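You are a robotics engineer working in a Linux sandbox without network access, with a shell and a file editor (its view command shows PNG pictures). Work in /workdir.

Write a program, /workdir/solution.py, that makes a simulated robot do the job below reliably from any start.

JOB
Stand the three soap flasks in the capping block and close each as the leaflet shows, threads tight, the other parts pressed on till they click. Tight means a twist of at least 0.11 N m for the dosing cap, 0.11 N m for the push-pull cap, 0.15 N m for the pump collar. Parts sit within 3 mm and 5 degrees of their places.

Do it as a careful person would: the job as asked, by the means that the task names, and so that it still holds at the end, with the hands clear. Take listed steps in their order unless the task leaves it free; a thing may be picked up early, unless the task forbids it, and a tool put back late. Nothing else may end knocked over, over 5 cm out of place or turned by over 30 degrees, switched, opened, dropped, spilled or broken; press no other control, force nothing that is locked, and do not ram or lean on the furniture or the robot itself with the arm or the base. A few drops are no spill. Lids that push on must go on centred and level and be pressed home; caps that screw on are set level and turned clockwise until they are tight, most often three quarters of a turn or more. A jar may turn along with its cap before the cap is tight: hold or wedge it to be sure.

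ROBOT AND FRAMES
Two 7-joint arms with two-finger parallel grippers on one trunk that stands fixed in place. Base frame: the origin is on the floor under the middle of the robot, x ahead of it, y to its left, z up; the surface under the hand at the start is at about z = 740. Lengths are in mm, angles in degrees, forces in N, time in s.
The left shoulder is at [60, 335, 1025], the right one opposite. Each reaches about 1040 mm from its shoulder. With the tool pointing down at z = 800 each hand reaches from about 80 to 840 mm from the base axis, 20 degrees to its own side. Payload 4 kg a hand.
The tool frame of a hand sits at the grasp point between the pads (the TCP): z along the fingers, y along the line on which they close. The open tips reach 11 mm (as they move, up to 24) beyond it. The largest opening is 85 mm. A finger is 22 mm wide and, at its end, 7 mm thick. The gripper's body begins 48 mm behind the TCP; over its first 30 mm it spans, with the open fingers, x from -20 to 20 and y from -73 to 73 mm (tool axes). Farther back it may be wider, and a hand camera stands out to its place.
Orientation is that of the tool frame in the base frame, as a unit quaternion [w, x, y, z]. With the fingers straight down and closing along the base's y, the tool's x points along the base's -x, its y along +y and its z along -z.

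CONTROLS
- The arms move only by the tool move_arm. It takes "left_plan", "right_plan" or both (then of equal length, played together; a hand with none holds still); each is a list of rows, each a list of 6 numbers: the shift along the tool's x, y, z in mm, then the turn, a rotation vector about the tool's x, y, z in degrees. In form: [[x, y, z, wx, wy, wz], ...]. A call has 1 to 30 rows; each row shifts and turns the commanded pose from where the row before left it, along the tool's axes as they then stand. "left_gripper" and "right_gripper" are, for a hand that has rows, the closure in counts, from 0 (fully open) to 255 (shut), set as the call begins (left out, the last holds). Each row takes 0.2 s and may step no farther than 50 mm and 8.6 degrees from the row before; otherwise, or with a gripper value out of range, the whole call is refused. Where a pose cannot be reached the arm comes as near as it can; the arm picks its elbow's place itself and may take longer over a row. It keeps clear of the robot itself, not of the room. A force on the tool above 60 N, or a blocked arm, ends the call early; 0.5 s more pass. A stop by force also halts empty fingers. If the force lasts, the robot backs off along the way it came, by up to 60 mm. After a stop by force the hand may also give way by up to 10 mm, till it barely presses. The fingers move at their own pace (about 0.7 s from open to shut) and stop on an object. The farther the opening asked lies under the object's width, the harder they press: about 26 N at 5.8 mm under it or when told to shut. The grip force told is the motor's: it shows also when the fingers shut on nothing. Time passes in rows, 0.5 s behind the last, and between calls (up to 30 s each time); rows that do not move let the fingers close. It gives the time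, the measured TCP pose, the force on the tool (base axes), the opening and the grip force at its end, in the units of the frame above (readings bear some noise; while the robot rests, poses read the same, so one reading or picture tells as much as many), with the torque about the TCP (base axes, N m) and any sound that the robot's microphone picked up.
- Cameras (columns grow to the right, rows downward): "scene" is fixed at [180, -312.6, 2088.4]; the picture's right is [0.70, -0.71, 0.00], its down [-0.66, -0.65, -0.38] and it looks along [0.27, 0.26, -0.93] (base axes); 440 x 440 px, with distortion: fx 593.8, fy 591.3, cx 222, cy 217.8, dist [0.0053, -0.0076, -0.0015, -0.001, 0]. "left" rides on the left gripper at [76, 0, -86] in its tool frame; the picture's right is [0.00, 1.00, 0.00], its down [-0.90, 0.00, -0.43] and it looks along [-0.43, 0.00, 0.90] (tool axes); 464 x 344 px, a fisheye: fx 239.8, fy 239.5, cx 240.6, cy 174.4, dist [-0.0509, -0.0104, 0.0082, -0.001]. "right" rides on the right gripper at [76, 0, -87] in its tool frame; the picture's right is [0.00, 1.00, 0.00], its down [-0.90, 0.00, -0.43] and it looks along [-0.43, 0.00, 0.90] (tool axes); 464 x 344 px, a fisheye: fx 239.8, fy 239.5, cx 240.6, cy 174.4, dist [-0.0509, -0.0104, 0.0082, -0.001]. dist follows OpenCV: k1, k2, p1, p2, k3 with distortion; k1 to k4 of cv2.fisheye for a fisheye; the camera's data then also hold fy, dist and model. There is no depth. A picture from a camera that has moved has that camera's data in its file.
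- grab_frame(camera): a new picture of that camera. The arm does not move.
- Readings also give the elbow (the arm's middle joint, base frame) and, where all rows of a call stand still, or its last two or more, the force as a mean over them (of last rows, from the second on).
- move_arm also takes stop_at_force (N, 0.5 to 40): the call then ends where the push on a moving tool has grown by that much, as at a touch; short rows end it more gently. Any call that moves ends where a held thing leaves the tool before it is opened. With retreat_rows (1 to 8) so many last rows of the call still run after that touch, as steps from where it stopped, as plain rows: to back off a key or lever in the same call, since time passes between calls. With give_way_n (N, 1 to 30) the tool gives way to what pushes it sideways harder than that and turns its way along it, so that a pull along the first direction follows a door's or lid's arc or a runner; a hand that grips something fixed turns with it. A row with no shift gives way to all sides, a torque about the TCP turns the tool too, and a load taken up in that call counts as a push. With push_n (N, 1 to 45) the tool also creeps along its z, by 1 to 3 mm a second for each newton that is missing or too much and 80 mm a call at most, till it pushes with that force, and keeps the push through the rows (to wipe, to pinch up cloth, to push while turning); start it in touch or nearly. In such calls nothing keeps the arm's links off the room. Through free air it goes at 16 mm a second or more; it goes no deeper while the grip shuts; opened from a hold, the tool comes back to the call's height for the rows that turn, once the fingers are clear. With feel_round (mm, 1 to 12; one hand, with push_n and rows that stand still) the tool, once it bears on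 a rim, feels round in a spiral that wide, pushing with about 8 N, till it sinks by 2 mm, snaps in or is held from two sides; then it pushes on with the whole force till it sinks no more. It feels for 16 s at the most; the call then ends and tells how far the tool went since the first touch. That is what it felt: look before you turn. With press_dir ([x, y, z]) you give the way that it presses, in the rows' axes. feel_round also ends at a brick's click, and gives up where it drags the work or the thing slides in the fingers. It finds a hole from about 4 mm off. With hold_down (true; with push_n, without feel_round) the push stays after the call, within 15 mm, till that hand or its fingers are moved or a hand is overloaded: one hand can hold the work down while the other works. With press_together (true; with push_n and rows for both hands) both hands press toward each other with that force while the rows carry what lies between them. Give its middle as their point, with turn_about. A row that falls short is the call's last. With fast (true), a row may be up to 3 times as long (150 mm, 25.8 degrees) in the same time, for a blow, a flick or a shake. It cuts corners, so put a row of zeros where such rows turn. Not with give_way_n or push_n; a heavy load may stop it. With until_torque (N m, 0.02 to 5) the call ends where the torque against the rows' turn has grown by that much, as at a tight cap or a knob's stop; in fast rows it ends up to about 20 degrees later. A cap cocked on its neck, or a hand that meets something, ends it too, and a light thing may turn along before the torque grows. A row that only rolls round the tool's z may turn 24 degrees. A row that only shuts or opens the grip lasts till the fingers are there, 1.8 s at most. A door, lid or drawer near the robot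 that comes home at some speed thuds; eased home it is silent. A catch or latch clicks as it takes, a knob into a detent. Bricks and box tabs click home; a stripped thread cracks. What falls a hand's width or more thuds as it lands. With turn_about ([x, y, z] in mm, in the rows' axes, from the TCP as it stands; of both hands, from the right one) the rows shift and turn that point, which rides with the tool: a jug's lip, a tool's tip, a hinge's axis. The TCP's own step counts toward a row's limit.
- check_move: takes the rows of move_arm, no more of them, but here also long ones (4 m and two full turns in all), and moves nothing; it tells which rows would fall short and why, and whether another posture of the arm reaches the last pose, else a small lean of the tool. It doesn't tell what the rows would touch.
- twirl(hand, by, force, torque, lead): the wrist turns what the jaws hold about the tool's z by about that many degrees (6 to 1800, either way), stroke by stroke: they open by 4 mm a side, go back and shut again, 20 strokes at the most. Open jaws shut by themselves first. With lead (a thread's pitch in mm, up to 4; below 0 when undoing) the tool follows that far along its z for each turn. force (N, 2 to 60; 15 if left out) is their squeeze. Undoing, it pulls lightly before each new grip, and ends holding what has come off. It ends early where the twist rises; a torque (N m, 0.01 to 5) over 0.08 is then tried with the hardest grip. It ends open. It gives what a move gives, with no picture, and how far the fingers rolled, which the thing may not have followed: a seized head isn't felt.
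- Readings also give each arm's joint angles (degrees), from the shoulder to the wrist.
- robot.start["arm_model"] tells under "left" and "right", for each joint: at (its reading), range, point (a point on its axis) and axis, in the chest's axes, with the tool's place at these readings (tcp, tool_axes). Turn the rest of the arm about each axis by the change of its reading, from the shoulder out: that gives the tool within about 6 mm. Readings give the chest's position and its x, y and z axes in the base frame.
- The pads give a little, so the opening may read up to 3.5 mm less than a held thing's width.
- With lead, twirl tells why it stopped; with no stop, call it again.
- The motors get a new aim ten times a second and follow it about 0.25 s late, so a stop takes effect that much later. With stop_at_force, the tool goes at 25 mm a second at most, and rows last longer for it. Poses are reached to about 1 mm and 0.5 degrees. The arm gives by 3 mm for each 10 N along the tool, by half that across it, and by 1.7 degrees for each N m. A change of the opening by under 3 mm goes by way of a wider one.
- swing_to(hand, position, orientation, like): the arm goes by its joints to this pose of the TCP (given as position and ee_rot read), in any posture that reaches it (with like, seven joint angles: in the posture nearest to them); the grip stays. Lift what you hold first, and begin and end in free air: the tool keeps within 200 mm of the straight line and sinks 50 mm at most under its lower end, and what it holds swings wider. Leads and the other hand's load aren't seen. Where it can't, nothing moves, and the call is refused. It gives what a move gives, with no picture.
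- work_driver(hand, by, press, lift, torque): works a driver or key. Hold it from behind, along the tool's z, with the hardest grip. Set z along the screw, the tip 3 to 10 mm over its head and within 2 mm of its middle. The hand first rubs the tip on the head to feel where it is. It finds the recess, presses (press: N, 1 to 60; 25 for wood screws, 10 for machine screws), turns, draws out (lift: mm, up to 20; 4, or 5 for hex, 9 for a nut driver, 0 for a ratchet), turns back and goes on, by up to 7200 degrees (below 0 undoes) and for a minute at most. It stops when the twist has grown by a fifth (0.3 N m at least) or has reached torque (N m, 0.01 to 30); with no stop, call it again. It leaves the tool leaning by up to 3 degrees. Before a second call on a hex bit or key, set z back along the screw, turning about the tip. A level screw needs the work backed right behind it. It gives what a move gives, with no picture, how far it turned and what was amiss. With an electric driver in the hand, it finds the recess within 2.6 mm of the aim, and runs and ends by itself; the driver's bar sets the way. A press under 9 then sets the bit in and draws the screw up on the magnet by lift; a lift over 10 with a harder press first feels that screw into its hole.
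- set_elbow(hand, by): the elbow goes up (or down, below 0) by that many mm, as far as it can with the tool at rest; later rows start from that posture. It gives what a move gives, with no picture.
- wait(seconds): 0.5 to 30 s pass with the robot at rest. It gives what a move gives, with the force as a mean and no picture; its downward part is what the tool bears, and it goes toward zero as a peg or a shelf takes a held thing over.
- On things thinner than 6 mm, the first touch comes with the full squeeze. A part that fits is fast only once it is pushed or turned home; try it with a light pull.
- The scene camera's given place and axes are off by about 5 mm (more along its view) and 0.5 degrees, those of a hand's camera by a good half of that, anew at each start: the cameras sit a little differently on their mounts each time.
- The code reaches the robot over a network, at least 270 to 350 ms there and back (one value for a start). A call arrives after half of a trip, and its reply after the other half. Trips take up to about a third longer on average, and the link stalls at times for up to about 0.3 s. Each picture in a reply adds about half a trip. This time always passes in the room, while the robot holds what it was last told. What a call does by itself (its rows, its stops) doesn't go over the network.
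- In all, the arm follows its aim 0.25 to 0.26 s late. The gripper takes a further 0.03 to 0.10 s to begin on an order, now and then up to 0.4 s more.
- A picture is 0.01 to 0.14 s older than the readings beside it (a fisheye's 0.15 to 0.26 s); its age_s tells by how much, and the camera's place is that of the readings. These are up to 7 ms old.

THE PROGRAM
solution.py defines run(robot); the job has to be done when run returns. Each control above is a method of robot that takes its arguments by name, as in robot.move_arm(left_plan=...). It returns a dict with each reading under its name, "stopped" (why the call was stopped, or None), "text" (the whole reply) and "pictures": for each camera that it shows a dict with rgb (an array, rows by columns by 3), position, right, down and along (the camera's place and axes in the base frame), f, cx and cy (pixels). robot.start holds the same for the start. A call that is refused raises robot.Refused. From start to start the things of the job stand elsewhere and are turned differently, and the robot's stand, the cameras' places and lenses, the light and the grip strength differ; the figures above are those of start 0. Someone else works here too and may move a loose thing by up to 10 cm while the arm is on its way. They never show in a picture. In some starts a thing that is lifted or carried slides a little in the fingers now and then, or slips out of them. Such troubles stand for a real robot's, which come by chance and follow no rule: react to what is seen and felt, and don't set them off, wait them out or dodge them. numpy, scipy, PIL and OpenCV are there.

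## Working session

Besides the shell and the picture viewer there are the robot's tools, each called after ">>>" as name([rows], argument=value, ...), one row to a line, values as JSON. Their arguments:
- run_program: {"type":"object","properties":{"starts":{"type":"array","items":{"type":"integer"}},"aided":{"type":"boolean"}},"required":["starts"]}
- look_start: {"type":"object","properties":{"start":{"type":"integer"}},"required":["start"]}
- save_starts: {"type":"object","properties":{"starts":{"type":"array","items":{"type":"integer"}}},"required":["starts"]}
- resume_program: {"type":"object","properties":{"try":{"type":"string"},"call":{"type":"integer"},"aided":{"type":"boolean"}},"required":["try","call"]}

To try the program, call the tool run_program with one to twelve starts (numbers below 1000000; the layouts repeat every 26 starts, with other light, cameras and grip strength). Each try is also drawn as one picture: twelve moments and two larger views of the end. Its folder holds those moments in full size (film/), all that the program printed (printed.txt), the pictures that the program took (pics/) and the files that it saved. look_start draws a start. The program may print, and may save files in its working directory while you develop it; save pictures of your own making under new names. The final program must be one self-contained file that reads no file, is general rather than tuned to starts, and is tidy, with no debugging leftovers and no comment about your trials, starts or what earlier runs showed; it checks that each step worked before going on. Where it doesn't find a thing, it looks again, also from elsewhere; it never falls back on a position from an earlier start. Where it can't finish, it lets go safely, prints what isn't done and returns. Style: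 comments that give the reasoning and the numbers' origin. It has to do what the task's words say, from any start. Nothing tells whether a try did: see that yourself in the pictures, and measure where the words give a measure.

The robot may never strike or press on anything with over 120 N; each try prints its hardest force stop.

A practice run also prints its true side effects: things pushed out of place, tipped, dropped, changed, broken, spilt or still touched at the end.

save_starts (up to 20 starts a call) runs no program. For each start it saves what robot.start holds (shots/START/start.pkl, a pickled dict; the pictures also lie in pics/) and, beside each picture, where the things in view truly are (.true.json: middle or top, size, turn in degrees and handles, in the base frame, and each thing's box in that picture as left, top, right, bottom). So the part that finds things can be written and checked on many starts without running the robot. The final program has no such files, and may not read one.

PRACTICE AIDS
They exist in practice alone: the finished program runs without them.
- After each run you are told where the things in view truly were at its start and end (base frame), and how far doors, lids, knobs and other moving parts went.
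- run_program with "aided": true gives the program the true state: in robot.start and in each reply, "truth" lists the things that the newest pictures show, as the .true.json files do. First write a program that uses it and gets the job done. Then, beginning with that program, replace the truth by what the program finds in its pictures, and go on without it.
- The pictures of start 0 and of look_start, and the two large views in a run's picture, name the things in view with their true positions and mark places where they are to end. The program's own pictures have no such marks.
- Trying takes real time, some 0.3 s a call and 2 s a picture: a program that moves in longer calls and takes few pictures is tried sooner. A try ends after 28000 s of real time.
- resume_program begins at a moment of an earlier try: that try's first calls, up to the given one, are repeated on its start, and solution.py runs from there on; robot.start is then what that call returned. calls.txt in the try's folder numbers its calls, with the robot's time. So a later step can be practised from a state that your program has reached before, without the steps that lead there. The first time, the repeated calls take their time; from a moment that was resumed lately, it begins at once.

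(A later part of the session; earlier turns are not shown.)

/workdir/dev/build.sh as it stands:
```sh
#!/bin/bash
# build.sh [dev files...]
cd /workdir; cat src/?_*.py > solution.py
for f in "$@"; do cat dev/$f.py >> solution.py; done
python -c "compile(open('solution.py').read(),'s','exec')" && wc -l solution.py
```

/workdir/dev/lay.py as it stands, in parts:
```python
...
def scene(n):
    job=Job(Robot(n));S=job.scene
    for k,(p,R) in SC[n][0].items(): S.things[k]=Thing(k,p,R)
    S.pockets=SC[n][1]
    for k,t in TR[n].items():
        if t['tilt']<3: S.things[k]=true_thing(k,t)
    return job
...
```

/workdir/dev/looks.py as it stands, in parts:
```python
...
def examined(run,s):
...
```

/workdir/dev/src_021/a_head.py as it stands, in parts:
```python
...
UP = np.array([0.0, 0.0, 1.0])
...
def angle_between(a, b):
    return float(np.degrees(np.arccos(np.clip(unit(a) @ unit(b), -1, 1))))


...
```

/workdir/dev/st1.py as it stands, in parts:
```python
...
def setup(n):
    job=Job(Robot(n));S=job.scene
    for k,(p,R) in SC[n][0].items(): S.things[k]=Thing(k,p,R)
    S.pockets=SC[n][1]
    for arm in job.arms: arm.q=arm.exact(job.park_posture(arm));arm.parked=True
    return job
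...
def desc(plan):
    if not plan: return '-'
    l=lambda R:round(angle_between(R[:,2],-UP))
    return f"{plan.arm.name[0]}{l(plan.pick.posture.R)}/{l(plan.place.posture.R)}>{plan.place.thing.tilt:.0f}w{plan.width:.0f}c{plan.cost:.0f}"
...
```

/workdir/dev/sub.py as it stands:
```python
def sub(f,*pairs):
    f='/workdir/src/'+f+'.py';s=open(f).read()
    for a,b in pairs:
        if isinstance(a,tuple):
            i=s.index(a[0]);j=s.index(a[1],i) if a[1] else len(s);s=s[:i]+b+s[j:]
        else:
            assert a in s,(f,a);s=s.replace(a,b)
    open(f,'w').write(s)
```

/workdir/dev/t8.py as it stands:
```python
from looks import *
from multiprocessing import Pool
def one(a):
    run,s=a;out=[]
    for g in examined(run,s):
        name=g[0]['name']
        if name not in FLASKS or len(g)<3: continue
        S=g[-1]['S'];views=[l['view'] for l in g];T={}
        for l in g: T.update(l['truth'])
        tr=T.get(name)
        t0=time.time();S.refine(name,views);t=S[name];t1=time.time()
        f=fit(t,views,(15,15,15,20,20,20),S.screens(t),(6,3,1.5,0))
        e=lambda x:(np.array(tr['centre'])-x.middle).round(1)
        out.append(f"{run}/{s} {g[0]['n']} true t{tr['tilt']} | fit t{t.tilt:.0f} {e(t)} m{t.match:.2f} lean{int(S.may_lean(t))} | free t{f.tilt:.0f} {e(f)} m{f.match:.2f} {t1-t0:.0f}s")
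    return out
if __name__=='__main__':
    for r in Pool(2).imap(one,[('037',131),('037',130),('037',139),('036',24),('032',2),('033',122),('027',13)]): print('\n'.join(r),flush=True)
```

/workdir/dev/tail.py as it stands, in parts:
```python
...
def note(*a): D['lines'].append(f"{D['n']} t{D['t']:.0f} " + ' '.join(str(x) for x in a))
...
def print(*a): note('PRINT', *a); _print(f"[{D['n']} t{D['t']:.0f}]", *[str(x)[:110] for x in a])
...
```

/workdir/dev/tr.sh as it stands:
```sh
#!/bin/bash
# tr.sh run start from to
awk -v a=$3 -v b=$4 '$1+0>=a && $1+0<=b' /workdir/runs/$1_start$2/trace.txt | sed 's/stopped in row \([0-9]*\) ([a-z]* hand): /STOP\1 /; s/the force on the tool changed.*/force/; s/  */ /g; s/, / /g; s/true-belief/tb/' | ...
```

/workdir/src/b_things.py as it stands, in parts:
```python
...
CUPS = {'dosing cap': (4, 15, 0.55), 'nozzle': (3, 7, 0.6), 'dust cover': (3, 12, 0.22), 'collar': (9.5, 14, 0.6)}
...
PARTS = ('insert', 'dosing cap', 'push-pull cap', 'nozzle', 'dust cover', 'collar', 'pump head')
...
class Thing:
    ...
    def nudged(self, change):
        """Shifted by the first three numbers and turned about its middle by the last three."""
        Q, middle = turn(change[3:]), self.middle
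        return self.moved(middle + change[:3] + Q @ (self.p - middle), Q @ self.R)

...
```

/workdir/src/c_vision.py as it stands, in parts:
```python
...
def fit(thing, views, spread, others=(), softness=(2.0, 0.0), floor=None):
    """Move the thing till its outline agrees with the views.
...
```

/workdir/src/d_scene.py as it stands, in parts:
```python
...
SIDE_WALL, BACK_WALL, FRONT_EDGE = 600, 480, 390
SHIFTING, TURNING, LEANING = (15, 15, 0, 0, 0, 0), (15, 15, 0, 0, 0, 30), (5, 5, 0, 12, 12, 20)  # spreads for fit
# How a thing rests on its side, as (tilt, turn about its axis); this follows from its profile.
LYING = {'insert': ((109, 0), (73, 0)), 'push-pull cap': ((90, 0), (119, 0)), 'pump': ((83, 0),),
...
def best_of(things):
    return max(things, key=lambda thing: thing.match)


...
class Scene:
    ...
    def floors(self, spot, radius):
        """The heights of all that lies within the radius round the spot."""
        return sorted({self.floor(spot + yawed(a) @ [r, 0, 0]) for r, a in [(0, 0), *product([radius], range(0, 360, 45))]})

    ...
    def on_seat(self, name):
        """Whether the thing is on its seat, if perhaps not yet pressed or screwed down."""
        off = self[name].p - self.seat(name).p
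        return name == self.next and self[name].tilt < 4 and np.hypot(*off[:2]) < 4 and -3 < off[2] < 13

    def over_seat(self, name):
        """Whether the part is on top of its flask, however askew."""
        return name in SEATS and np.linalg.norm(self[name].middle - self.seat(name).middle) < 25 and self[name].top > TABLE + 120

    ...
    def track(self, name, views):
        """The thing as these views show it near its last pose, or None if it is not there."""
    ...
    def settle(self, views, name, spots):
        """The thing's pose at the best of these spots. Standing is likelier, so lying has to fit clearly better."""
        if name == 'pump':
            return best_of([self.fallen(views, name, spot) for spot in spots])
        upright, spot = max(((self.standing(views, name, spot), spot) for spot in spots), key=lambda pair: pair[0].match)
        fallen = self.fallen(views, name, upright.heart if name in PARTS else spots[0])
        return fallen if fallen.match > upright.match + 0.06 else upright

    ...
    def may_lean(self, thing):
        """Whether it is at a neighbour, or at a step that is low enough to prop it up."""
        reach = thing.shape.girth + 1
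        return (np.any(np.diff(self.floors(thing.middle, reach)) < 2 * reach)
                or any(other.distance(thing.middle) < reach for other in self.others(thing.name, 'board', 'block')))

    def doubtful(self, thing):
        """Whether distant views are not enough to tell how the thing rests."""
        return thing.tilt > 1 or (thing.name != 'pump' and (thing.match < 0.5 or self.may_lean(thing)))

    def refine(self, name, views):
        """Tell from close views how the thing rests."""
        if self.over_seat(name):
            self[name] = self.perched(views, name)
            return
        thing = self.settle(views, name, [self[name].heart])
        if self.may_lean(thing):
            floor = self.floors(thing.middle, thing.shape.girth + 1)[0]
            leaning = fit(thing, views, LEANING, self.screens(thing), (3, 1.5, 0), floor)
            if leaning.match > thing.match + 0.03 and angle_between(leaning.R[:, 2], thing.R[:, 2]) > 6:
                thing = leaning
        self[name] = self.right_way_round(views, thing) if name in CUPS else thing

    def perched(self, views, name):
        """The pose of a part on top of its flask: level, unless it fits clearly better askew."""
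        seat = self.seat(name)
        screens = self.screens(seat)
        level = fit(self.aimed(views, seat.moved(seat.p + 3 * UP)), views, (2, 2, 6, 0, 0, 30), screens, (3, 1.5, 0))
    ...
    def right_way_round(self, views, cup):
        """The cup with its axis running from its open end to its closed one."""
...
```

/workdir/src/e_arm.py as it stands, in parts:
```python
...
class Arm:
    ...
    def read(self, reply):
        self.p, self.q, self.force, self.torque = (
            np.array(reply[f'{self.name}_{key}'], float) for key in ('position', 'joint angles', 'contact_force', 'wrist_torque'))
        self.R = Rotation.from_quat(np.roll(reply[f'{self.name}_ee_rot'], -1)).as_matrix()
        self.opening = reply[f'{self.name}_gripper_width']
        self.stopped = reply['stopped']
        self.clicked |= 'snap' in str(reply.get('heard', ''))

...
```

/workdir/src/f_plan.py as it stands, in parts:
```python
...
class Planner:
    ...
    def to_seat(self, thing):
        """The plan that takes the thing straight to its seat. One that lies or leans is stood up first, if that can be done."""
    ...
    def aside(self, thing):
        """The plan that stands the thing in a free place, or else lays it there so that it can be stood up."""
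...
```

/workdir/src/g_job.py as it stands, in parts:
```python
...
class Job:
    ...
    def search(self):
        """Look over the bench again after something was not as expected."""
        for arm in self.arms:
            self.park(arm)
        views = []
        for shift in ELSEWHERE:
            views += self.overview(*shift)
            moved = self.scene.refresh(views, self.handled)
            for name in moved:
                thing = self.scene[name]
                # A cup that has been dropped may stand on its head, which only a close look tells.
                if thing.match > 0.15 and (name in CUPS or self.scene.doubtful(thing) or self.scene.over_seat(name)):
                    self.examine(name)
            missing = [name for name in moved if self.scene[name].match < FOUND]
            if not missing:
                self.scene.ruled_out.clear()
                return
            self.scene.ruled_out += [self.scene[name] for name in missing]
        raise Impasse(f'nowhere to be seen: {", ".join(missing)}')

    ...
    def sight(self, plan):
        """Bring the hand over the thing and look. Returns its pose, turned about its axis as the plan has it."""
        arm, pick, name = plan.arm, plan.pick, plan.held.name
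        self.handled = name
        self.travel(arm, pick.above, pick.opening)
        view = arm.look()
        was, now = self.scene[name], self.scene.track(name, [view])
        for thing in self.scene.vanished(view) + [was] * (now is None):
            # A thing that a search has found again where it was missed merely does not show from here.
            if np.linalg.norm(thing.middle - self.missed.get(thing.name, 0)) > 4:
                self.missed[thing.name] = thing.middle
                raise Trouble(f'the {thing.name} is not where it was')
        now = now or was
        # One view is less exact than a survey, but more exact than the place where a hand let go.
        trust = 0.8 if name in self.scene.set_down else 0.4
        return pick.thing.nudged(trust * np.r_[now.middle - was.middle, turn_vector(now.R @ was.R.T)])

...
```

```bash
cd /workdir/dev; cat > e.py <<'EOF'
from sub import sub
sub('d_scene',
("""        thing = self.settle(views, name, [self[name].heart])
        if self.may_lean(thing):
            floor = self.floors(thing.middle, thing.shape.girth + 1)[0]
            leaning = fit(thing, views, LEANING, self.screens(thing), (3, 1.5, 0), floor)
            if leaning.match > thing.match + 0.03 and angle_between(leaning.R[:, 2], thing.R[:, 2]) > 6:
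                thing = leaning
        self[name] = self.right_way_round(views, thing) if name in CUPS else thing
""",
"""        thing = self.settle(views, name, [self[name].heart])
        screens, askew, margin = self.screens(thing), thing, 0.03
        if name not in PARTS:
            # A long thing may be propped on an edge or jammed in a pocket. A fit this free gains a little anyway.
            starts = [thing] + [thing.nudged(np.r_[0, 0, 0, 180 * UP])] * thing.lies
            askew, margin = best_of([fit(start, views, ANY_WAY, screens, (6, 3, 1.5, 0)) for start in starts]), 0.08
        elif self.may_lean(thing):
            askew = fit(thing, views, LEANING, screens, (3, 1.5, 0), self.floors(thing.middle, thing.shape.girth + 1)[0])
        if askew.match > thing.match + margin and angle_between(askew.R[:, 2], thing.R[:, 2]) > 6:
            thing = askew
        self[name] = self.right_way_round(views, thing) if name in CUPS else thing
"""),
("""SHIFTING, TURNING, LEANING = (15, 15, 0, 0, 0, 0), (15, 15, 0, 0, 0, 30), (5, 5, 0, 12, 12, 20)  # spreads for fit
""",
"""# Spreads for fit.
SHIFTING, TURNING, LEANING, ANY_WAY = (15, 15, 0, 0, 0, 0), (15, 15, 0, 0, 0, 30), (5, 5, 0, 12, 12, 20), (15, 15, 15, 20, 20, 20)
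"""))
sub('g_job',
("""                # A cup that has been dropped may stand on its head, which only a close look tells.
                if thing.match > 0.15 and (name in CUPS or self.scene.doubtful(thing) or self.scene.over_seat(name)):""",
"""                # A part that has been dropped may rest any way up, which only a close look tells.
                if thing.match > 0.15 and (name in PARTS or self.scene.doubtful(thing) or self.scene.over_seat(name)):"""),
("""        # One view is less exact than a survey, but more exact than the place where a hand let go.
        trust = 0.8 if name in self.scene.set_down else 0.4""",
"""        # One view is less exact than a survey, but more exact than the place where a hand let go. The
        # collar is black among shadows from afar, while its bore shows sharply from here.
        trust = 0.8 if name in self.scene.set_down or name == 'collar' else 0.4"""))
EOF
python e.py; cd ..; dev/build.sh tail; cat dev/looks.py dev/st1.py; cat dev/tail.py; cd dev; time python t8.py
```

```text
2187 solution.py
import os;os.environ['OMP_NUM_THREADS']=os.environ['OPENBLAS_NUM_THREADS']='1'
from vis import *
import glob
cv2.setNumThreads(1)
def looks(run,s,tags=None):
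    L=pickle.load(open(f'/workdir/runs/{run}_start{s}/looks.pkl','rb'));cams={}
    last={l['arm']:l for l in L}
    for l in L:
        if tags and l['tag'] not in tags: continue
        pic=dict(l['pic']);pic['rgb']=cv2.imdecode(pic['rgb'],1)
        if l['arm'] not in cams:
            c=cams[l['arm']]=Camera(pic);c.mount=last[l['arm']]['mount'];c.cast=last[l['arm']]['cast']
        l['view']=View(cams[l['arm']],pic,l['p'],l['R'],l['opening']);l['s']=s
        S=Scene();S.mounted=l['mounted'];S.pockets=l['pockets']
        for k,(p,R,m) in l['scene'].items(): S.things[k]=Thing(k,p,R);S[k].match=m
        l['S']=S
        yield l
def starts(run): return sorted(int(f.split('start')[1].split('/')[0]) for f in glob.glob(f'/workdir/runs/{run}_start*/looks.pkl'))
def examined(run,s):
    "groups of close-ups on one thing"
    grp=[]
    for l in looks(run,s):
        if l['tag']=='close_ups':
            v=l['view'];sight=v.hand_R@unit(np.array([-0.2,0,1]))
            l['name']=min(ORDER,key=lambda n:angle_between(l['S'][n].middle-v.given_p,sight)+.1*abs(np.linalg.norm(l['S'][n].middle-v.given_p)-180-SHAPES[n].height))
            if grp and not(np.allclose(grp[0]['S'][grp[0]['name']].p,l['S'][l['name']].p) and len(grp)<4): yield grp;grp=[]
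            grp.append(l)
        elif grp: yield grp;grp=[]
    if grp: yield grp
"plans for a thing put in a given attitude"
from mock import *
def setup(n):
    job=Job(Robot(n));S=job.scene
    for k,(p,R) in SC[n][0].items(): S.things[k]=Thing(k,p,R)
    S.pockets=SC[n][1]
    for arm in job.arms: arm.q=arm.exact(job.park_posture(arm));arm.parked=True
    return job
def lay(job,name,xy,yaw,tilt,roll=90):
    R=yawed(yaw)@turn([0,tilt,0])@yawed(roll)
    t=Thing(name,np.r_[xy,760]-R[:,2]*SHAPES[name].height/2,R).resting(TABLE);job.scene[name]=t;return t
def desc(plan):
    if not plan: return '-'
    l=lambda R:round(angle_between(R[:,2],-UP))
    return f"{plan.arm.name[0]}{l(plan.pick.posture.R)}/{l(plan.place.posture.R)}>{plan.place.thing.tilt:.0f}w{plan.width:.0f}c{plan.cost:.0f}"
if __name__=='__main__':
    job=setup(0);P=job.planner
    for name,tilt,roll in [('insert',109,90),('insert',73,90),('insert',180,0),('push-pull cap',119,90),('push-pull cap',90,90),('pump head',73,73),('pump head',180,0),('nozzle',90,90),('collar',90,0),('dosing cap',90,0),('blue flask',90,90),('pump',106,90),('pump',83,90)]:
        if len(sys.argv)>1 and name not in sys.argv[1:]: continue
        xy=P.free_spots(job.scene[name])[0][1][:2];old=job.scene[name];t0=time.time();out=[]
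        for yaw in (180,90,0):
            t=lay(job,name,xy,yaw,tilt,roll);out.append(desc(P.to_seat(t) or P.aside(t)))
        print(name,tilt,xy,out,'%.0fs'%(time.time()-t0));job.scene[name]=old


# ======== DEV ONLY
import pickle, sys, time, traceback
np.set_printoptions(precision=1, suppress=True, linewidth=200)
LONG = {'laundry soap flask': 'blue flask', 'dish soap flask': 'green flask', 'hand soap flask': 'pink flask', 'pump body': 'pump',
        'pouring insert': 'insert', 'push-pull nozzle': 'nozzle', 'pump collar': 'collar', 'closure board': 'board', 'closure leaflet': 'leaflet'}
D = dict(looks=[], lines=[], t=0, n=0, truth={}, job=None, step='')
def note(*a): D['lines'].append(f"{D['n']} t{D['t']:.0f} " + ' '.join(str(x) for x in a))
def true_thing(n, t):
    c = np.array(t['centre'], float); R = yawed(t['yaw'])
    if n == 'pump head': R = yawed(t['yaw'] - 90); c = c - R @ [9.5, 0, 0]
    if n == 'board': return Thing(n, [c[0], c[1], 740], yawed(t['yaw'] + 90))
    if n == 'leaflet': R = yawed(t['yaw'] + 90); return Thing(n, np.r_[c[:2], 740] - R @ [96, 0, 0], R)
    return Thing(n, np.r_[c[:2], c[2] - SHAPES[n].height / 2 if t['tilt'] > 1 else t['foot_top_z'][0]], R)
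class Spy:
    def __init__(s, robot): s.r = robot; s.Refused = robot.Refused; s.start = robot.start
    def __getattr__(s, k):
        def f(**a):
            D['n'] += 1
            try: r = getattr(s.r, k)(**a)
            except s.Refused as e: note('REFUSED', k, e); raise
            if k == 'grab_frame':
                D['pic'] = r['pictures'][a['camera']]; D['seen'] = {LONG.get(t['name'], t['name']): t for t in r.get('truth') or []}; D['truth'].update(D['seen'])
                return r
            D['t'] = r['t']; h = D['h'] = D['h'] if k == 'wait' else a.get('hand') or ('left' if 'left_plan' in a else 'right')
            fr = sys._getframe(); who = []
            while fr:
                if fr.f_code.co_name not in ('f', 'call', 'follow', 'swing', 'slide') and not fr.f_code.co_name.startswith('_'): who.append(fr.f_code.co_name)
                fr = fr.f_back
            arm = D['job'].arms[h == 'right']
            note(' .', k[:2], h[0], '<'.join(who[:2]), len(a.get(h + '_plan', [])), r[h + '_position'], 'e', np.array(r[h + '_position']) - arm.aim[0], 'F', r[h + '_contact_force'], 'Tz', r[h + '_wrist_torque'][2],
                 'w', r[h + '_gripper_width'], r[h + '_gripper_force'], r.get('heard', ''), str(r['stopped'] or '')[:110], '' if 'like' not in a or np.abs(np.array(a['like']) - r[h + '_joint angles']).max() < 10 else ('POSTURE', np.array(a['like']), r[h + '_joint angles']))
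            return r
        return f
_look0 = Arm.look
def _look(arm):
    v = _look0(arm); tag = sys._getframe(1).f_code.co_name; S = D['job'].scene; pic = dict(D['pic'])
    pic['rgb'] = cv2.imencode('.png', pic['rgb'])[1]
    D['looks'].append(dict(tag=tag, step=D['step'], n=D['n'], arm=arm.name, pic=pic, p=arm.p, R=arm.R, opening=arm.opening, truth=D['seen'], mount=arm.camera.mount, cast=arm.camera.cast,
                           held=arm.held and (arm.held.name, arm.held.p, arm.held.R), scene={k: (t.p, t.R, t.match) for k, t in S.things.items()}, mounted=list(S.mounted), pockets=S.pockets))
    n = arm.held.name if arm.held else D['step']
    if n in D['seen'] and n in S.things and tag != 'overview':
        t = D['seen'][n]; b = arm.load() if arm.held else S[n]; e = true_thing(n, t).p - b.p if t['tilt'] < 30 else np.array(t['centre']) - b.middle
        note('LOOK', tag, n, 'true-belief', e, 'tool', e @ arm.R, 'tilt', t['tilt'], 'yaw', t['yaw'], 'foot', t['foot_top_z'][0])
    return v
Arm.look = _look
def _wrap(cls, name, before=None, after=None):
    f = getattr(cls, name)
    def _g(s, *a, **k):
        if before: before(s, *a)
        r = f(s, *a, **k)
        if after: after(s, r, *a)
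        return r
    setattr(cls, name, _g)
def _step(job, name): D['step'] = name; note('== MOUNT', name)
_wrap(Job, 'mount', _step)
def _plan(job, plan):
    D['step'] = plan.held.name
    note('PICK', plan.held.name, plan.arm.name, 'lean %.0f/%.0f cost %.0f open %.0f' % (angle_between(plan.pick.posture.R[:, 2], -UP), angle_between(plan.place.posture.R[:, 2], -UP), plan.cost, plan.pick.opening), 'from', plan.pick.thing.p, 'tilt %.0f' % plan.pick.thing.tilt, 'to', plan.place.thing.p, 'held', plan.held.p)
_wrap(Job, 'pick', _plan)
def _tracked(S, r, name, *a):
    t = D['seen'].get(name) if 'seen' in D else None
    note('TRACK', name, r and ('match %.2f' % r.match), (r and t and t['tilt'] < 30) and ('err', r.p - true_thing(name, t).p))
_wrap(Scene, 'track', None, _tracked)
_wrap(Job, 'resistance', None, lambda job, r, *a: note('TORQUE %.2f' % r))
_wrap(Job, 'twist', None, lambda job, r, *a: abs(r) > 6 and note('TWIST %.0f' % r))
_print = print
def print(*a): note('PRINT', *a); _print(f"[{D['n']} t{D['t']:.0f}]", *[str(x)[:110] for x in a])
_init0 = Job.__init__
def _init(job, robot): D['job'] = job; _init0(job, robot)
Job.__init__ = _init
_run0 = run
def run(robot):
    t0 = time.process_time()
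    try: _run0(Spy(robot))
    except Exception: print(traceback.format_exc()[-100:]); note(traceback.format_exc())
    finally:
        note('END cpu %.0f' % (time.process_time() - t0))
        open('trace.txt', 'w').write('\n'.join(D['lines']) + '\n'); pickle.dump(D['looks'], open('looks.pkl', 'wb'))
037/131 193 true t112 | fit t112 [ 1.4 -0.5 -0.2] m0.83 lean0 | free t112 [ 1.6 -0.4 -0.4] m0.83 6s
037/131 234 true t112 | fit t112 [ 1.5 -0.3 -0.2] m0.84 lean0 | free t112 [ 1.8 -0.2 -0.5] m0.83 6s
037/131 270 true t90 | fit t90 [-0.   0.5  0.2] m0.69 lean0 | free t92 [ 0.3  0.5 -1.7] m0.70 7s
037/131 295 true t0 | fit t0 [ 0.2 -0.6  0. ] m0.72 lean0 | free t1 [ 0.3 -0.8 -0.3] m0.75 4s
037/131 337 true t20 | fit t20 [ 1.1 -0.1 -4. ] m0.60 lean1 | free t20 [ 1.1 -0.1 -4. ] m0.60 9s
037/131 371 true t20 | fit t22 [-0.4  0.1 -3.3] m0.60 lean1 | free t22 [-0.4  0.  -3.3] m0.60 8s
037/131 405 true t20 | fit t22 [-0.2 -0.1 -3.6] m0.61 lean1 | free t22 [-0.2 -0.  -3.6] m0.60 9s
037/131 441 true t20 | fit t21 [-0.4  0.1 -3.2] m0.63 lean1 | free t21 [-0.4  0.1 -3.4] m0.63 9s
037/131 477 true t19 | fit t20 [ 0.4  0.2 -3.5] m0.62 lean1 | free t20 [ 0.5  0.2 -3.7] m0.62 9s
037/130 24 true t0 | fit t0 [ 0. -1.  0.] m0.64 lean0 | free t1 [ 0.3 -0.8 -0.5] m0.66 4s
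037/130 87 true t90 | fit t90 [-0.1 -0.8  0.2] m0.83 lean0 | free t90 [-0.1 -0.8  0.1] m0.84 7s
037/130 122 true t90 | fit t90 [0.1 0.2 0.2] m0.84 lean0 | free t90 [ 0.   0.3 -0.3] m0.84 8s
037/130 141 true t90 | fit t90 [-0.2 -0.6  0.2] m0.77 lean0 | free t90 [-0.3 -0.3 -0.6] m0.78 9s
037/130 159 true t90 | fit t90 [-0.2  0.3  0.2] m0.85 lean0 | free t90 [-0.   0.4 -0.6] m0.86 8s
037/130 205 true t90 | fit t90 [ 0.2 -0.7  0.2] m0.78 lean0 | free t90 [ 0.2 -0.7 -1.8] m0.84 5s
037/130 228 true t0 | fit t0 [-0.2 -1.3  0. ] m0.66 lean0 | free t3 [-0.8 -2.6 -2.2] m0.63 4s
037/130 272 true t90 | fit t90 [-0.3 -0.4  0. ] m0.80 lean0 | free t91 [-0.4 -0.4 -1.9] m0.84 4s
037/130 293 true t0 | fit t0 [-0.6 -0.9  0. ] m0.79 lean0 | free t2 [-0.5 -1.3 -0.9] m0.80 3s

036/24 98 true t90 | fit t90 [ 0.1 -0.3  0.2] m0.81 lean0 | free t90 [ 0.1 -0.4  0.4] m0.80 6s
032/2 57 true t90 | fit t90 [0.5 0.5 0. ] m0.84 lean0 | free t90 [ 0.5  0.6 -0. ] m0.88 5s
032/2 79 true t90 | fit t90 [0.5 0.2 0. ] m0.83 lean0 | free t89 [ 0.5  0.7 -0.5] m0.84 3s
032/2 102 true t0 | fit t0 [0.3 0.5 0. ] m0.77 lean0 | free t1 [0.5 0.7 0.3] m0.77 3s
032/2 202 true t90 | fit t90 [-0.3  0.8  0. ] m0.83 lean0 | free t90 [-0.4  0.8 -0. ] m0.83 4s
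032/2 235 true t90 | fit t90 [0.6 0.4 0.2] m0.83 lean0 | free t90 [ 0.7  0.4 -0.2] m0.83 5s
032/2 256 true t90 | fit t90 [0.  0.2 0.2] m0.85 lean0 | free t90 [-0.1  0.2  0.2] m0.86 4s
032/2 279 true t0 | fit t0 [0.8 0.  0. ] m0.80 lean0 | free t1 [1.  0.1 1.2] m0.79 3s
033/122 111 true t90 | fit t90 [-0.8  1.2  0. ] m0.80 lean0 | free t91 [-1.1  1.5  0. ] m0.76 5s
033/122 144 true t90 | fit t90 [-0.9  0.9  0. ] m0.79 lean0 | free t91 [-1.3  1.3  0.3] m0.78 4s
033/122 165 true t90 | fit t90 [0.8 0.2 0. ] m0.83 lean0 | free t90 [ 0.9  0.2 -0.5] m0.82 5s
033/122 204 true t90 | fit t90 [0.2 0.4 0. ] m0.83 lean0 | free t90 [ 0.  -0.3  0.6] m0.84 4s
033/122 242 true t90 | fit t90 [0.1 0.4 0. ] m0.84 lean0 | free t90 [-0.2 -0.2  0.1] m0.86 5s
033/122 265 true t0 | fit t0 [0.5 0.1 0. ] m0.81 lean0 | free t1 [0.6 0.  0.8] m0.82 4s
027/13 91 true t90 | fit t90 [ 0.5 -0.1  0.2] m0.80 lean0 | free t90 [ 0.7 -0.1 -0.6] m0.81 6s
027/13 150 true t90 | fit t90 [-0.1 -0.8  0.2] m0.81 lean0 | free t90 [ 0.  -0.8 -0.2] m0.81 6s
027/13 176 true t90 | fit t90 [ 0.8 -0.1  0.2] m0.79 lean0 | free t90 [ 0.8 -0.1 -0.5] m0.80 5s
027/13 219 true t90 | fit t90 [-0.3 -0.7  0.2] m0.80 lean0 | free t90 [-0.3 -0.8 -0.6] m0.82 5s
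027/13 244 true t90 | fit t90 [-0.1  0.1  0.2] m0.80 lean0 | free t90 [-0.   0.  -0.6] m0.80 4s
027/13 273 true t0 | fit t0 [ 0.1 -1.   0. ] m0.74 lean0 | free t1 [ 0.3 -1.1 -0.3] m0.74 3s
real	2m14.134s
user	3m54.842s
sys	0m1.704s
```

```bash
cd /workdir/dev; cat > t10.py <<'EOF'
from looks import *
import st1
for g in examined('037',131):
    if g[0]['n'] not in (193,337,405): continue
    name=g[0]['name'];S=g[-1]['S'];views=[l['view'] for l in g]
    S.refine(name,views);t=S[name]
    job=st1.setup(131%26);job.scene.things=S.things;job.scene.mounted=S.mounted;job.scene.pockets=S.pockets
    P=job.planner;t0=time.time()
    print(g[0]['n'],name,t.p.round(),t.R[:,2].round(2),t.R[:,0].round(2),S.mounted,'block',S['block'].p.round(),S.pockets,st1.desc(P.to_seat(t)),st1.desc(P.aside(t)),'%.0fs'%(time.time()-t0),[bool(S.track(name,[v])) for v in views], S.on_seat(name))
EOF
python t10.py; cd ..; dev/tr.sh 037 131 315 345 200
```

```text
193 pink flask [628.   1. 797.] [-0.9  0.3 -0.4] [-0.3 -0.9 -0.1] ['blue flask', 'green flask'] block [661. 100. 740.] {'blue flask': 84.2, 'green flask': 0.0, 'pink flask': -84.2} - l23/0>90w52c35 1s [True, True, True, True] False
337 pink flask [661.  15. 769.] [-0.3  0.2  0.9] [ 0.   1.  -0.2] ['blue flask', 'green flask'] block [661. 100. 740.] {'blue flask': 84.2, 'green flask': 0.0, 'pink flask': -84.2} - r16/12>0w34c13 1s [False, True, True, True] False
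405 pink flask [664.  14. 770.] [-0.3  0.2  0.9] [ 0.1  1.  -0.2] ['blue flask', 'green flask'] block [661. 100. 740.] {'blue flask': 84.2, 'green flask': 0.0, 'pink flask': -84.2} - r44/24>0w52c43 2s [True, False, True, True] False
315 t990 . sw l park<search 0 [399.7 450.0 1069.7] e [-0.3 0. -0.3] F [0.1 -0.5 -0.8] Tz 0.02 w 0.2 31.9 
316 t992 . mo l set_opening<overview 1 [399.8 449.9 1069.7] e [-0.2 -0.1 -0.3] F [0.0 0.3 0.8] Tz 0.02 w 85.3 0.2 
317 t995 . sw l overview<search 0 [630.5 290.2 1059.9] e [ 0.5 0.2 -0.1] F [-0.4 -0.2 0.3] Tz 0.0 w 85.3 0.1 
319 t1001 . sw l overview<search 0 [619.8 279.4 1069.8] e [-0.2 -0.6 -0.2] F [1.1 0.4 0.8] Tz -0.05 w 85.3 0.0 
321 t1007 . sw l overview<search 0 [640.3 199.5 1059.8] e [ 0.3 -0.5 -0.2] F [-0.8 -0.6 -0.2] Tz 0.01 w 85.3 0.1 
323 t1012 . sw l overview<search 0 [560.0 250.3 1049.8] e [ 0. 0.3 -0.2] F [-0.1 -1.4 0.1] Tz -0.03 w 85.3 0.0 
325 t1017 . sw l overview<search 0 [400.0 449.3 1070.4] e [ 0. -0.7 0.4] F [0.4 -0.1 -0.5] Tz -0.03 w 85.3 0.0 
326 t1018 . mo r set_opening<overview 1 [400.2 -350.0 1070.2] e [0.2 0. 0.2] F [-0.7 0.7 -0.3] Tz 0.01 w 85.5 0.1 
327 t1022 . sw r overview<search 0 [659.8 -229.6 1059.6] e [-0.2 0.4 -0.4] F [-0.1 0.2 -0.8] Tz 0.0 w 85.5 0.1 
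329 t1029 . sw r overview<search 0 [620.3 -129.9 1069.9] e [ 0.3 0.1 -0.1] F [-0.9 0.0 0.1] Tz 0.0 w 85.5 0.1 
331 t1035 . sw r overview<search 0 [630.1 -130.2 1059.8] e [ 0.1 -0.2 -0.2] F [0.2 0.2 0.4] Tz -0.02 w 85.5 0.0 
333 t1039 . sw r overview<search 0 [569.5 -290.4 1050.1] e [-0.5 -0.4 0.1] F [0.3 -0.5 0.2] Tz -0.02 w 85.5 0.0 
335 t1042 . sw r overview<search 0 [399.2 -349.2 1070.0] e [-0.8 0.8 0. ] F [0.0 0.3 -0.2] Tz 0.0 w 85.5 0.0 
335 t1042 TRACK insert match 0.94 ('err' array([ 1.  -0.5 -0. ]))
335 t1042 TRACK dosing cap match 0.93 ('err' array([ 0.4 -1.1 0. ]))
335 t1042 TRACK push-pull cap match 0.88 ('err' array([ 0.4 -0.1 0. ]))
335 t1042 TRACK nozzle match 0.79 ('err' array([0.5 0.2 0. ]))
335 t1042 TRACK dust cover match 0.50 False
335 t1042 TRACK pump match 0.86 ('err' array([ 0.  -0.2 -0. ]))
335 t1042 TRACK collar match 0.62 ('err' array([ 3.6 -0.5 0. ]))
335 t1042 TRACK pump head match 0.72 ('err' array([0.1 0.2 0. ]))
336 t1059 . sw l travel<close_ups 0 [639.3 184.8 970.0] e [ 0.1 -0.1 -0.6] F [0.5 -0.6 0.6] Tz 0.01 w 85.3 0.0 
337 t1059 LOOK close_ups pink flask tb [ 5.8 0.4 -13.5] tool [-9.9 -5.8 9.2] tilt 20 yaw 88.0 foot 755.0
338 t1065 . sw l travel<close_ups 0 [518.1 25.1 1005.9] e [-0.4 -0.5 -0.1] F [-0.8 -0.1 0.1] Tz 0.0 w 85.3 0.1 
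339 t1065 LOOK close_ups pink flask tb [ 5.8 0.4 -13.5] tool [ 4.2 0.4 14.1] tilt 20 yaw 88.0 foot 755.0
340 t1069 . sw l park<travel 0 [399.8 450.0 1070.1] e [-0.2 0. 0.1] F [0.2 -0.3 0.1] Tz 0.01 w 85.3 0.0 
341 t1075 . sw r travel<close_ups 0 [639.2 -95.0 1005.8] e [ 0. 0.1 -0.2] F [-0.1 0.0 0.1] Tz 0.02 w 85.5 0.0 
342 t1075 LOOK close_ups pink flask tb [ 5.8 0.4 -13.5] tool [ 8.4 -5.8 10.6] tilt 20 yaw 88.0 foot 755.0
343 t1080 . sw r travel<close_ups 0 [539.2 52.4 1017.1] e [ 0. -0. 0.2] F [0.1 -0.7 0.5] Tz -0.05 w 85.5 0.0 
344 t1080 LOOK close_ups pink flask tb [ 5.8 0.4 -13.5] tool [-0.7 -1.9 14.6] tilt 20 yaw 88.0 foot 755.0
344 t1080 == MOUNT pink flask
344 t1080 PICK pink flask right lean 15/12 cost 11 open 48 from [663.4 37.4 746.3] tilt 16 to [480. 180. 740.] held [-15.4 0. 81.2]
345 t1091 . mo r set_opening<travel 1 [539.2 52.3 1016.9] e [ 0. -0.1 -0. ] F [0.5 -0.5 0.0] Tz 0.0 w 48.4 0.0 
```

```bash
cd /workdir/dev; cat > e.py <<'EOF'
from sub import sub
sub('g_job',
("""        except (Trouble, robot.Refused) as trouble:
            print(trouble)
""","""        except Exception as trouble:  # whatever has ended the work, the hands are still to be emptied and taken clear
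            print(f'Stopped: {trouble}')
"""))
EOF
python e.py; cd ..; python - <<'EOF'
s=open('dev/tail.py').read()
if '_wrap_tb' not in s:
    s=s.replace("_run0 = run\n","""def _wrap_tb(name):
    f = getattr(Job, name)
    def _h(s):
        try: return f(s)
        except Trouble: raise
        except Exception: note(traceback.format_exc()); raise
    setattr(Job, name, _h)
_wrap_tb('do'); _wrap_tb('withdraw')
_run0 = run
""")
    open('dev/tail.py','w').write(s)
EOF
dev/build.sh tail
```

```text
2195 solution.py
```

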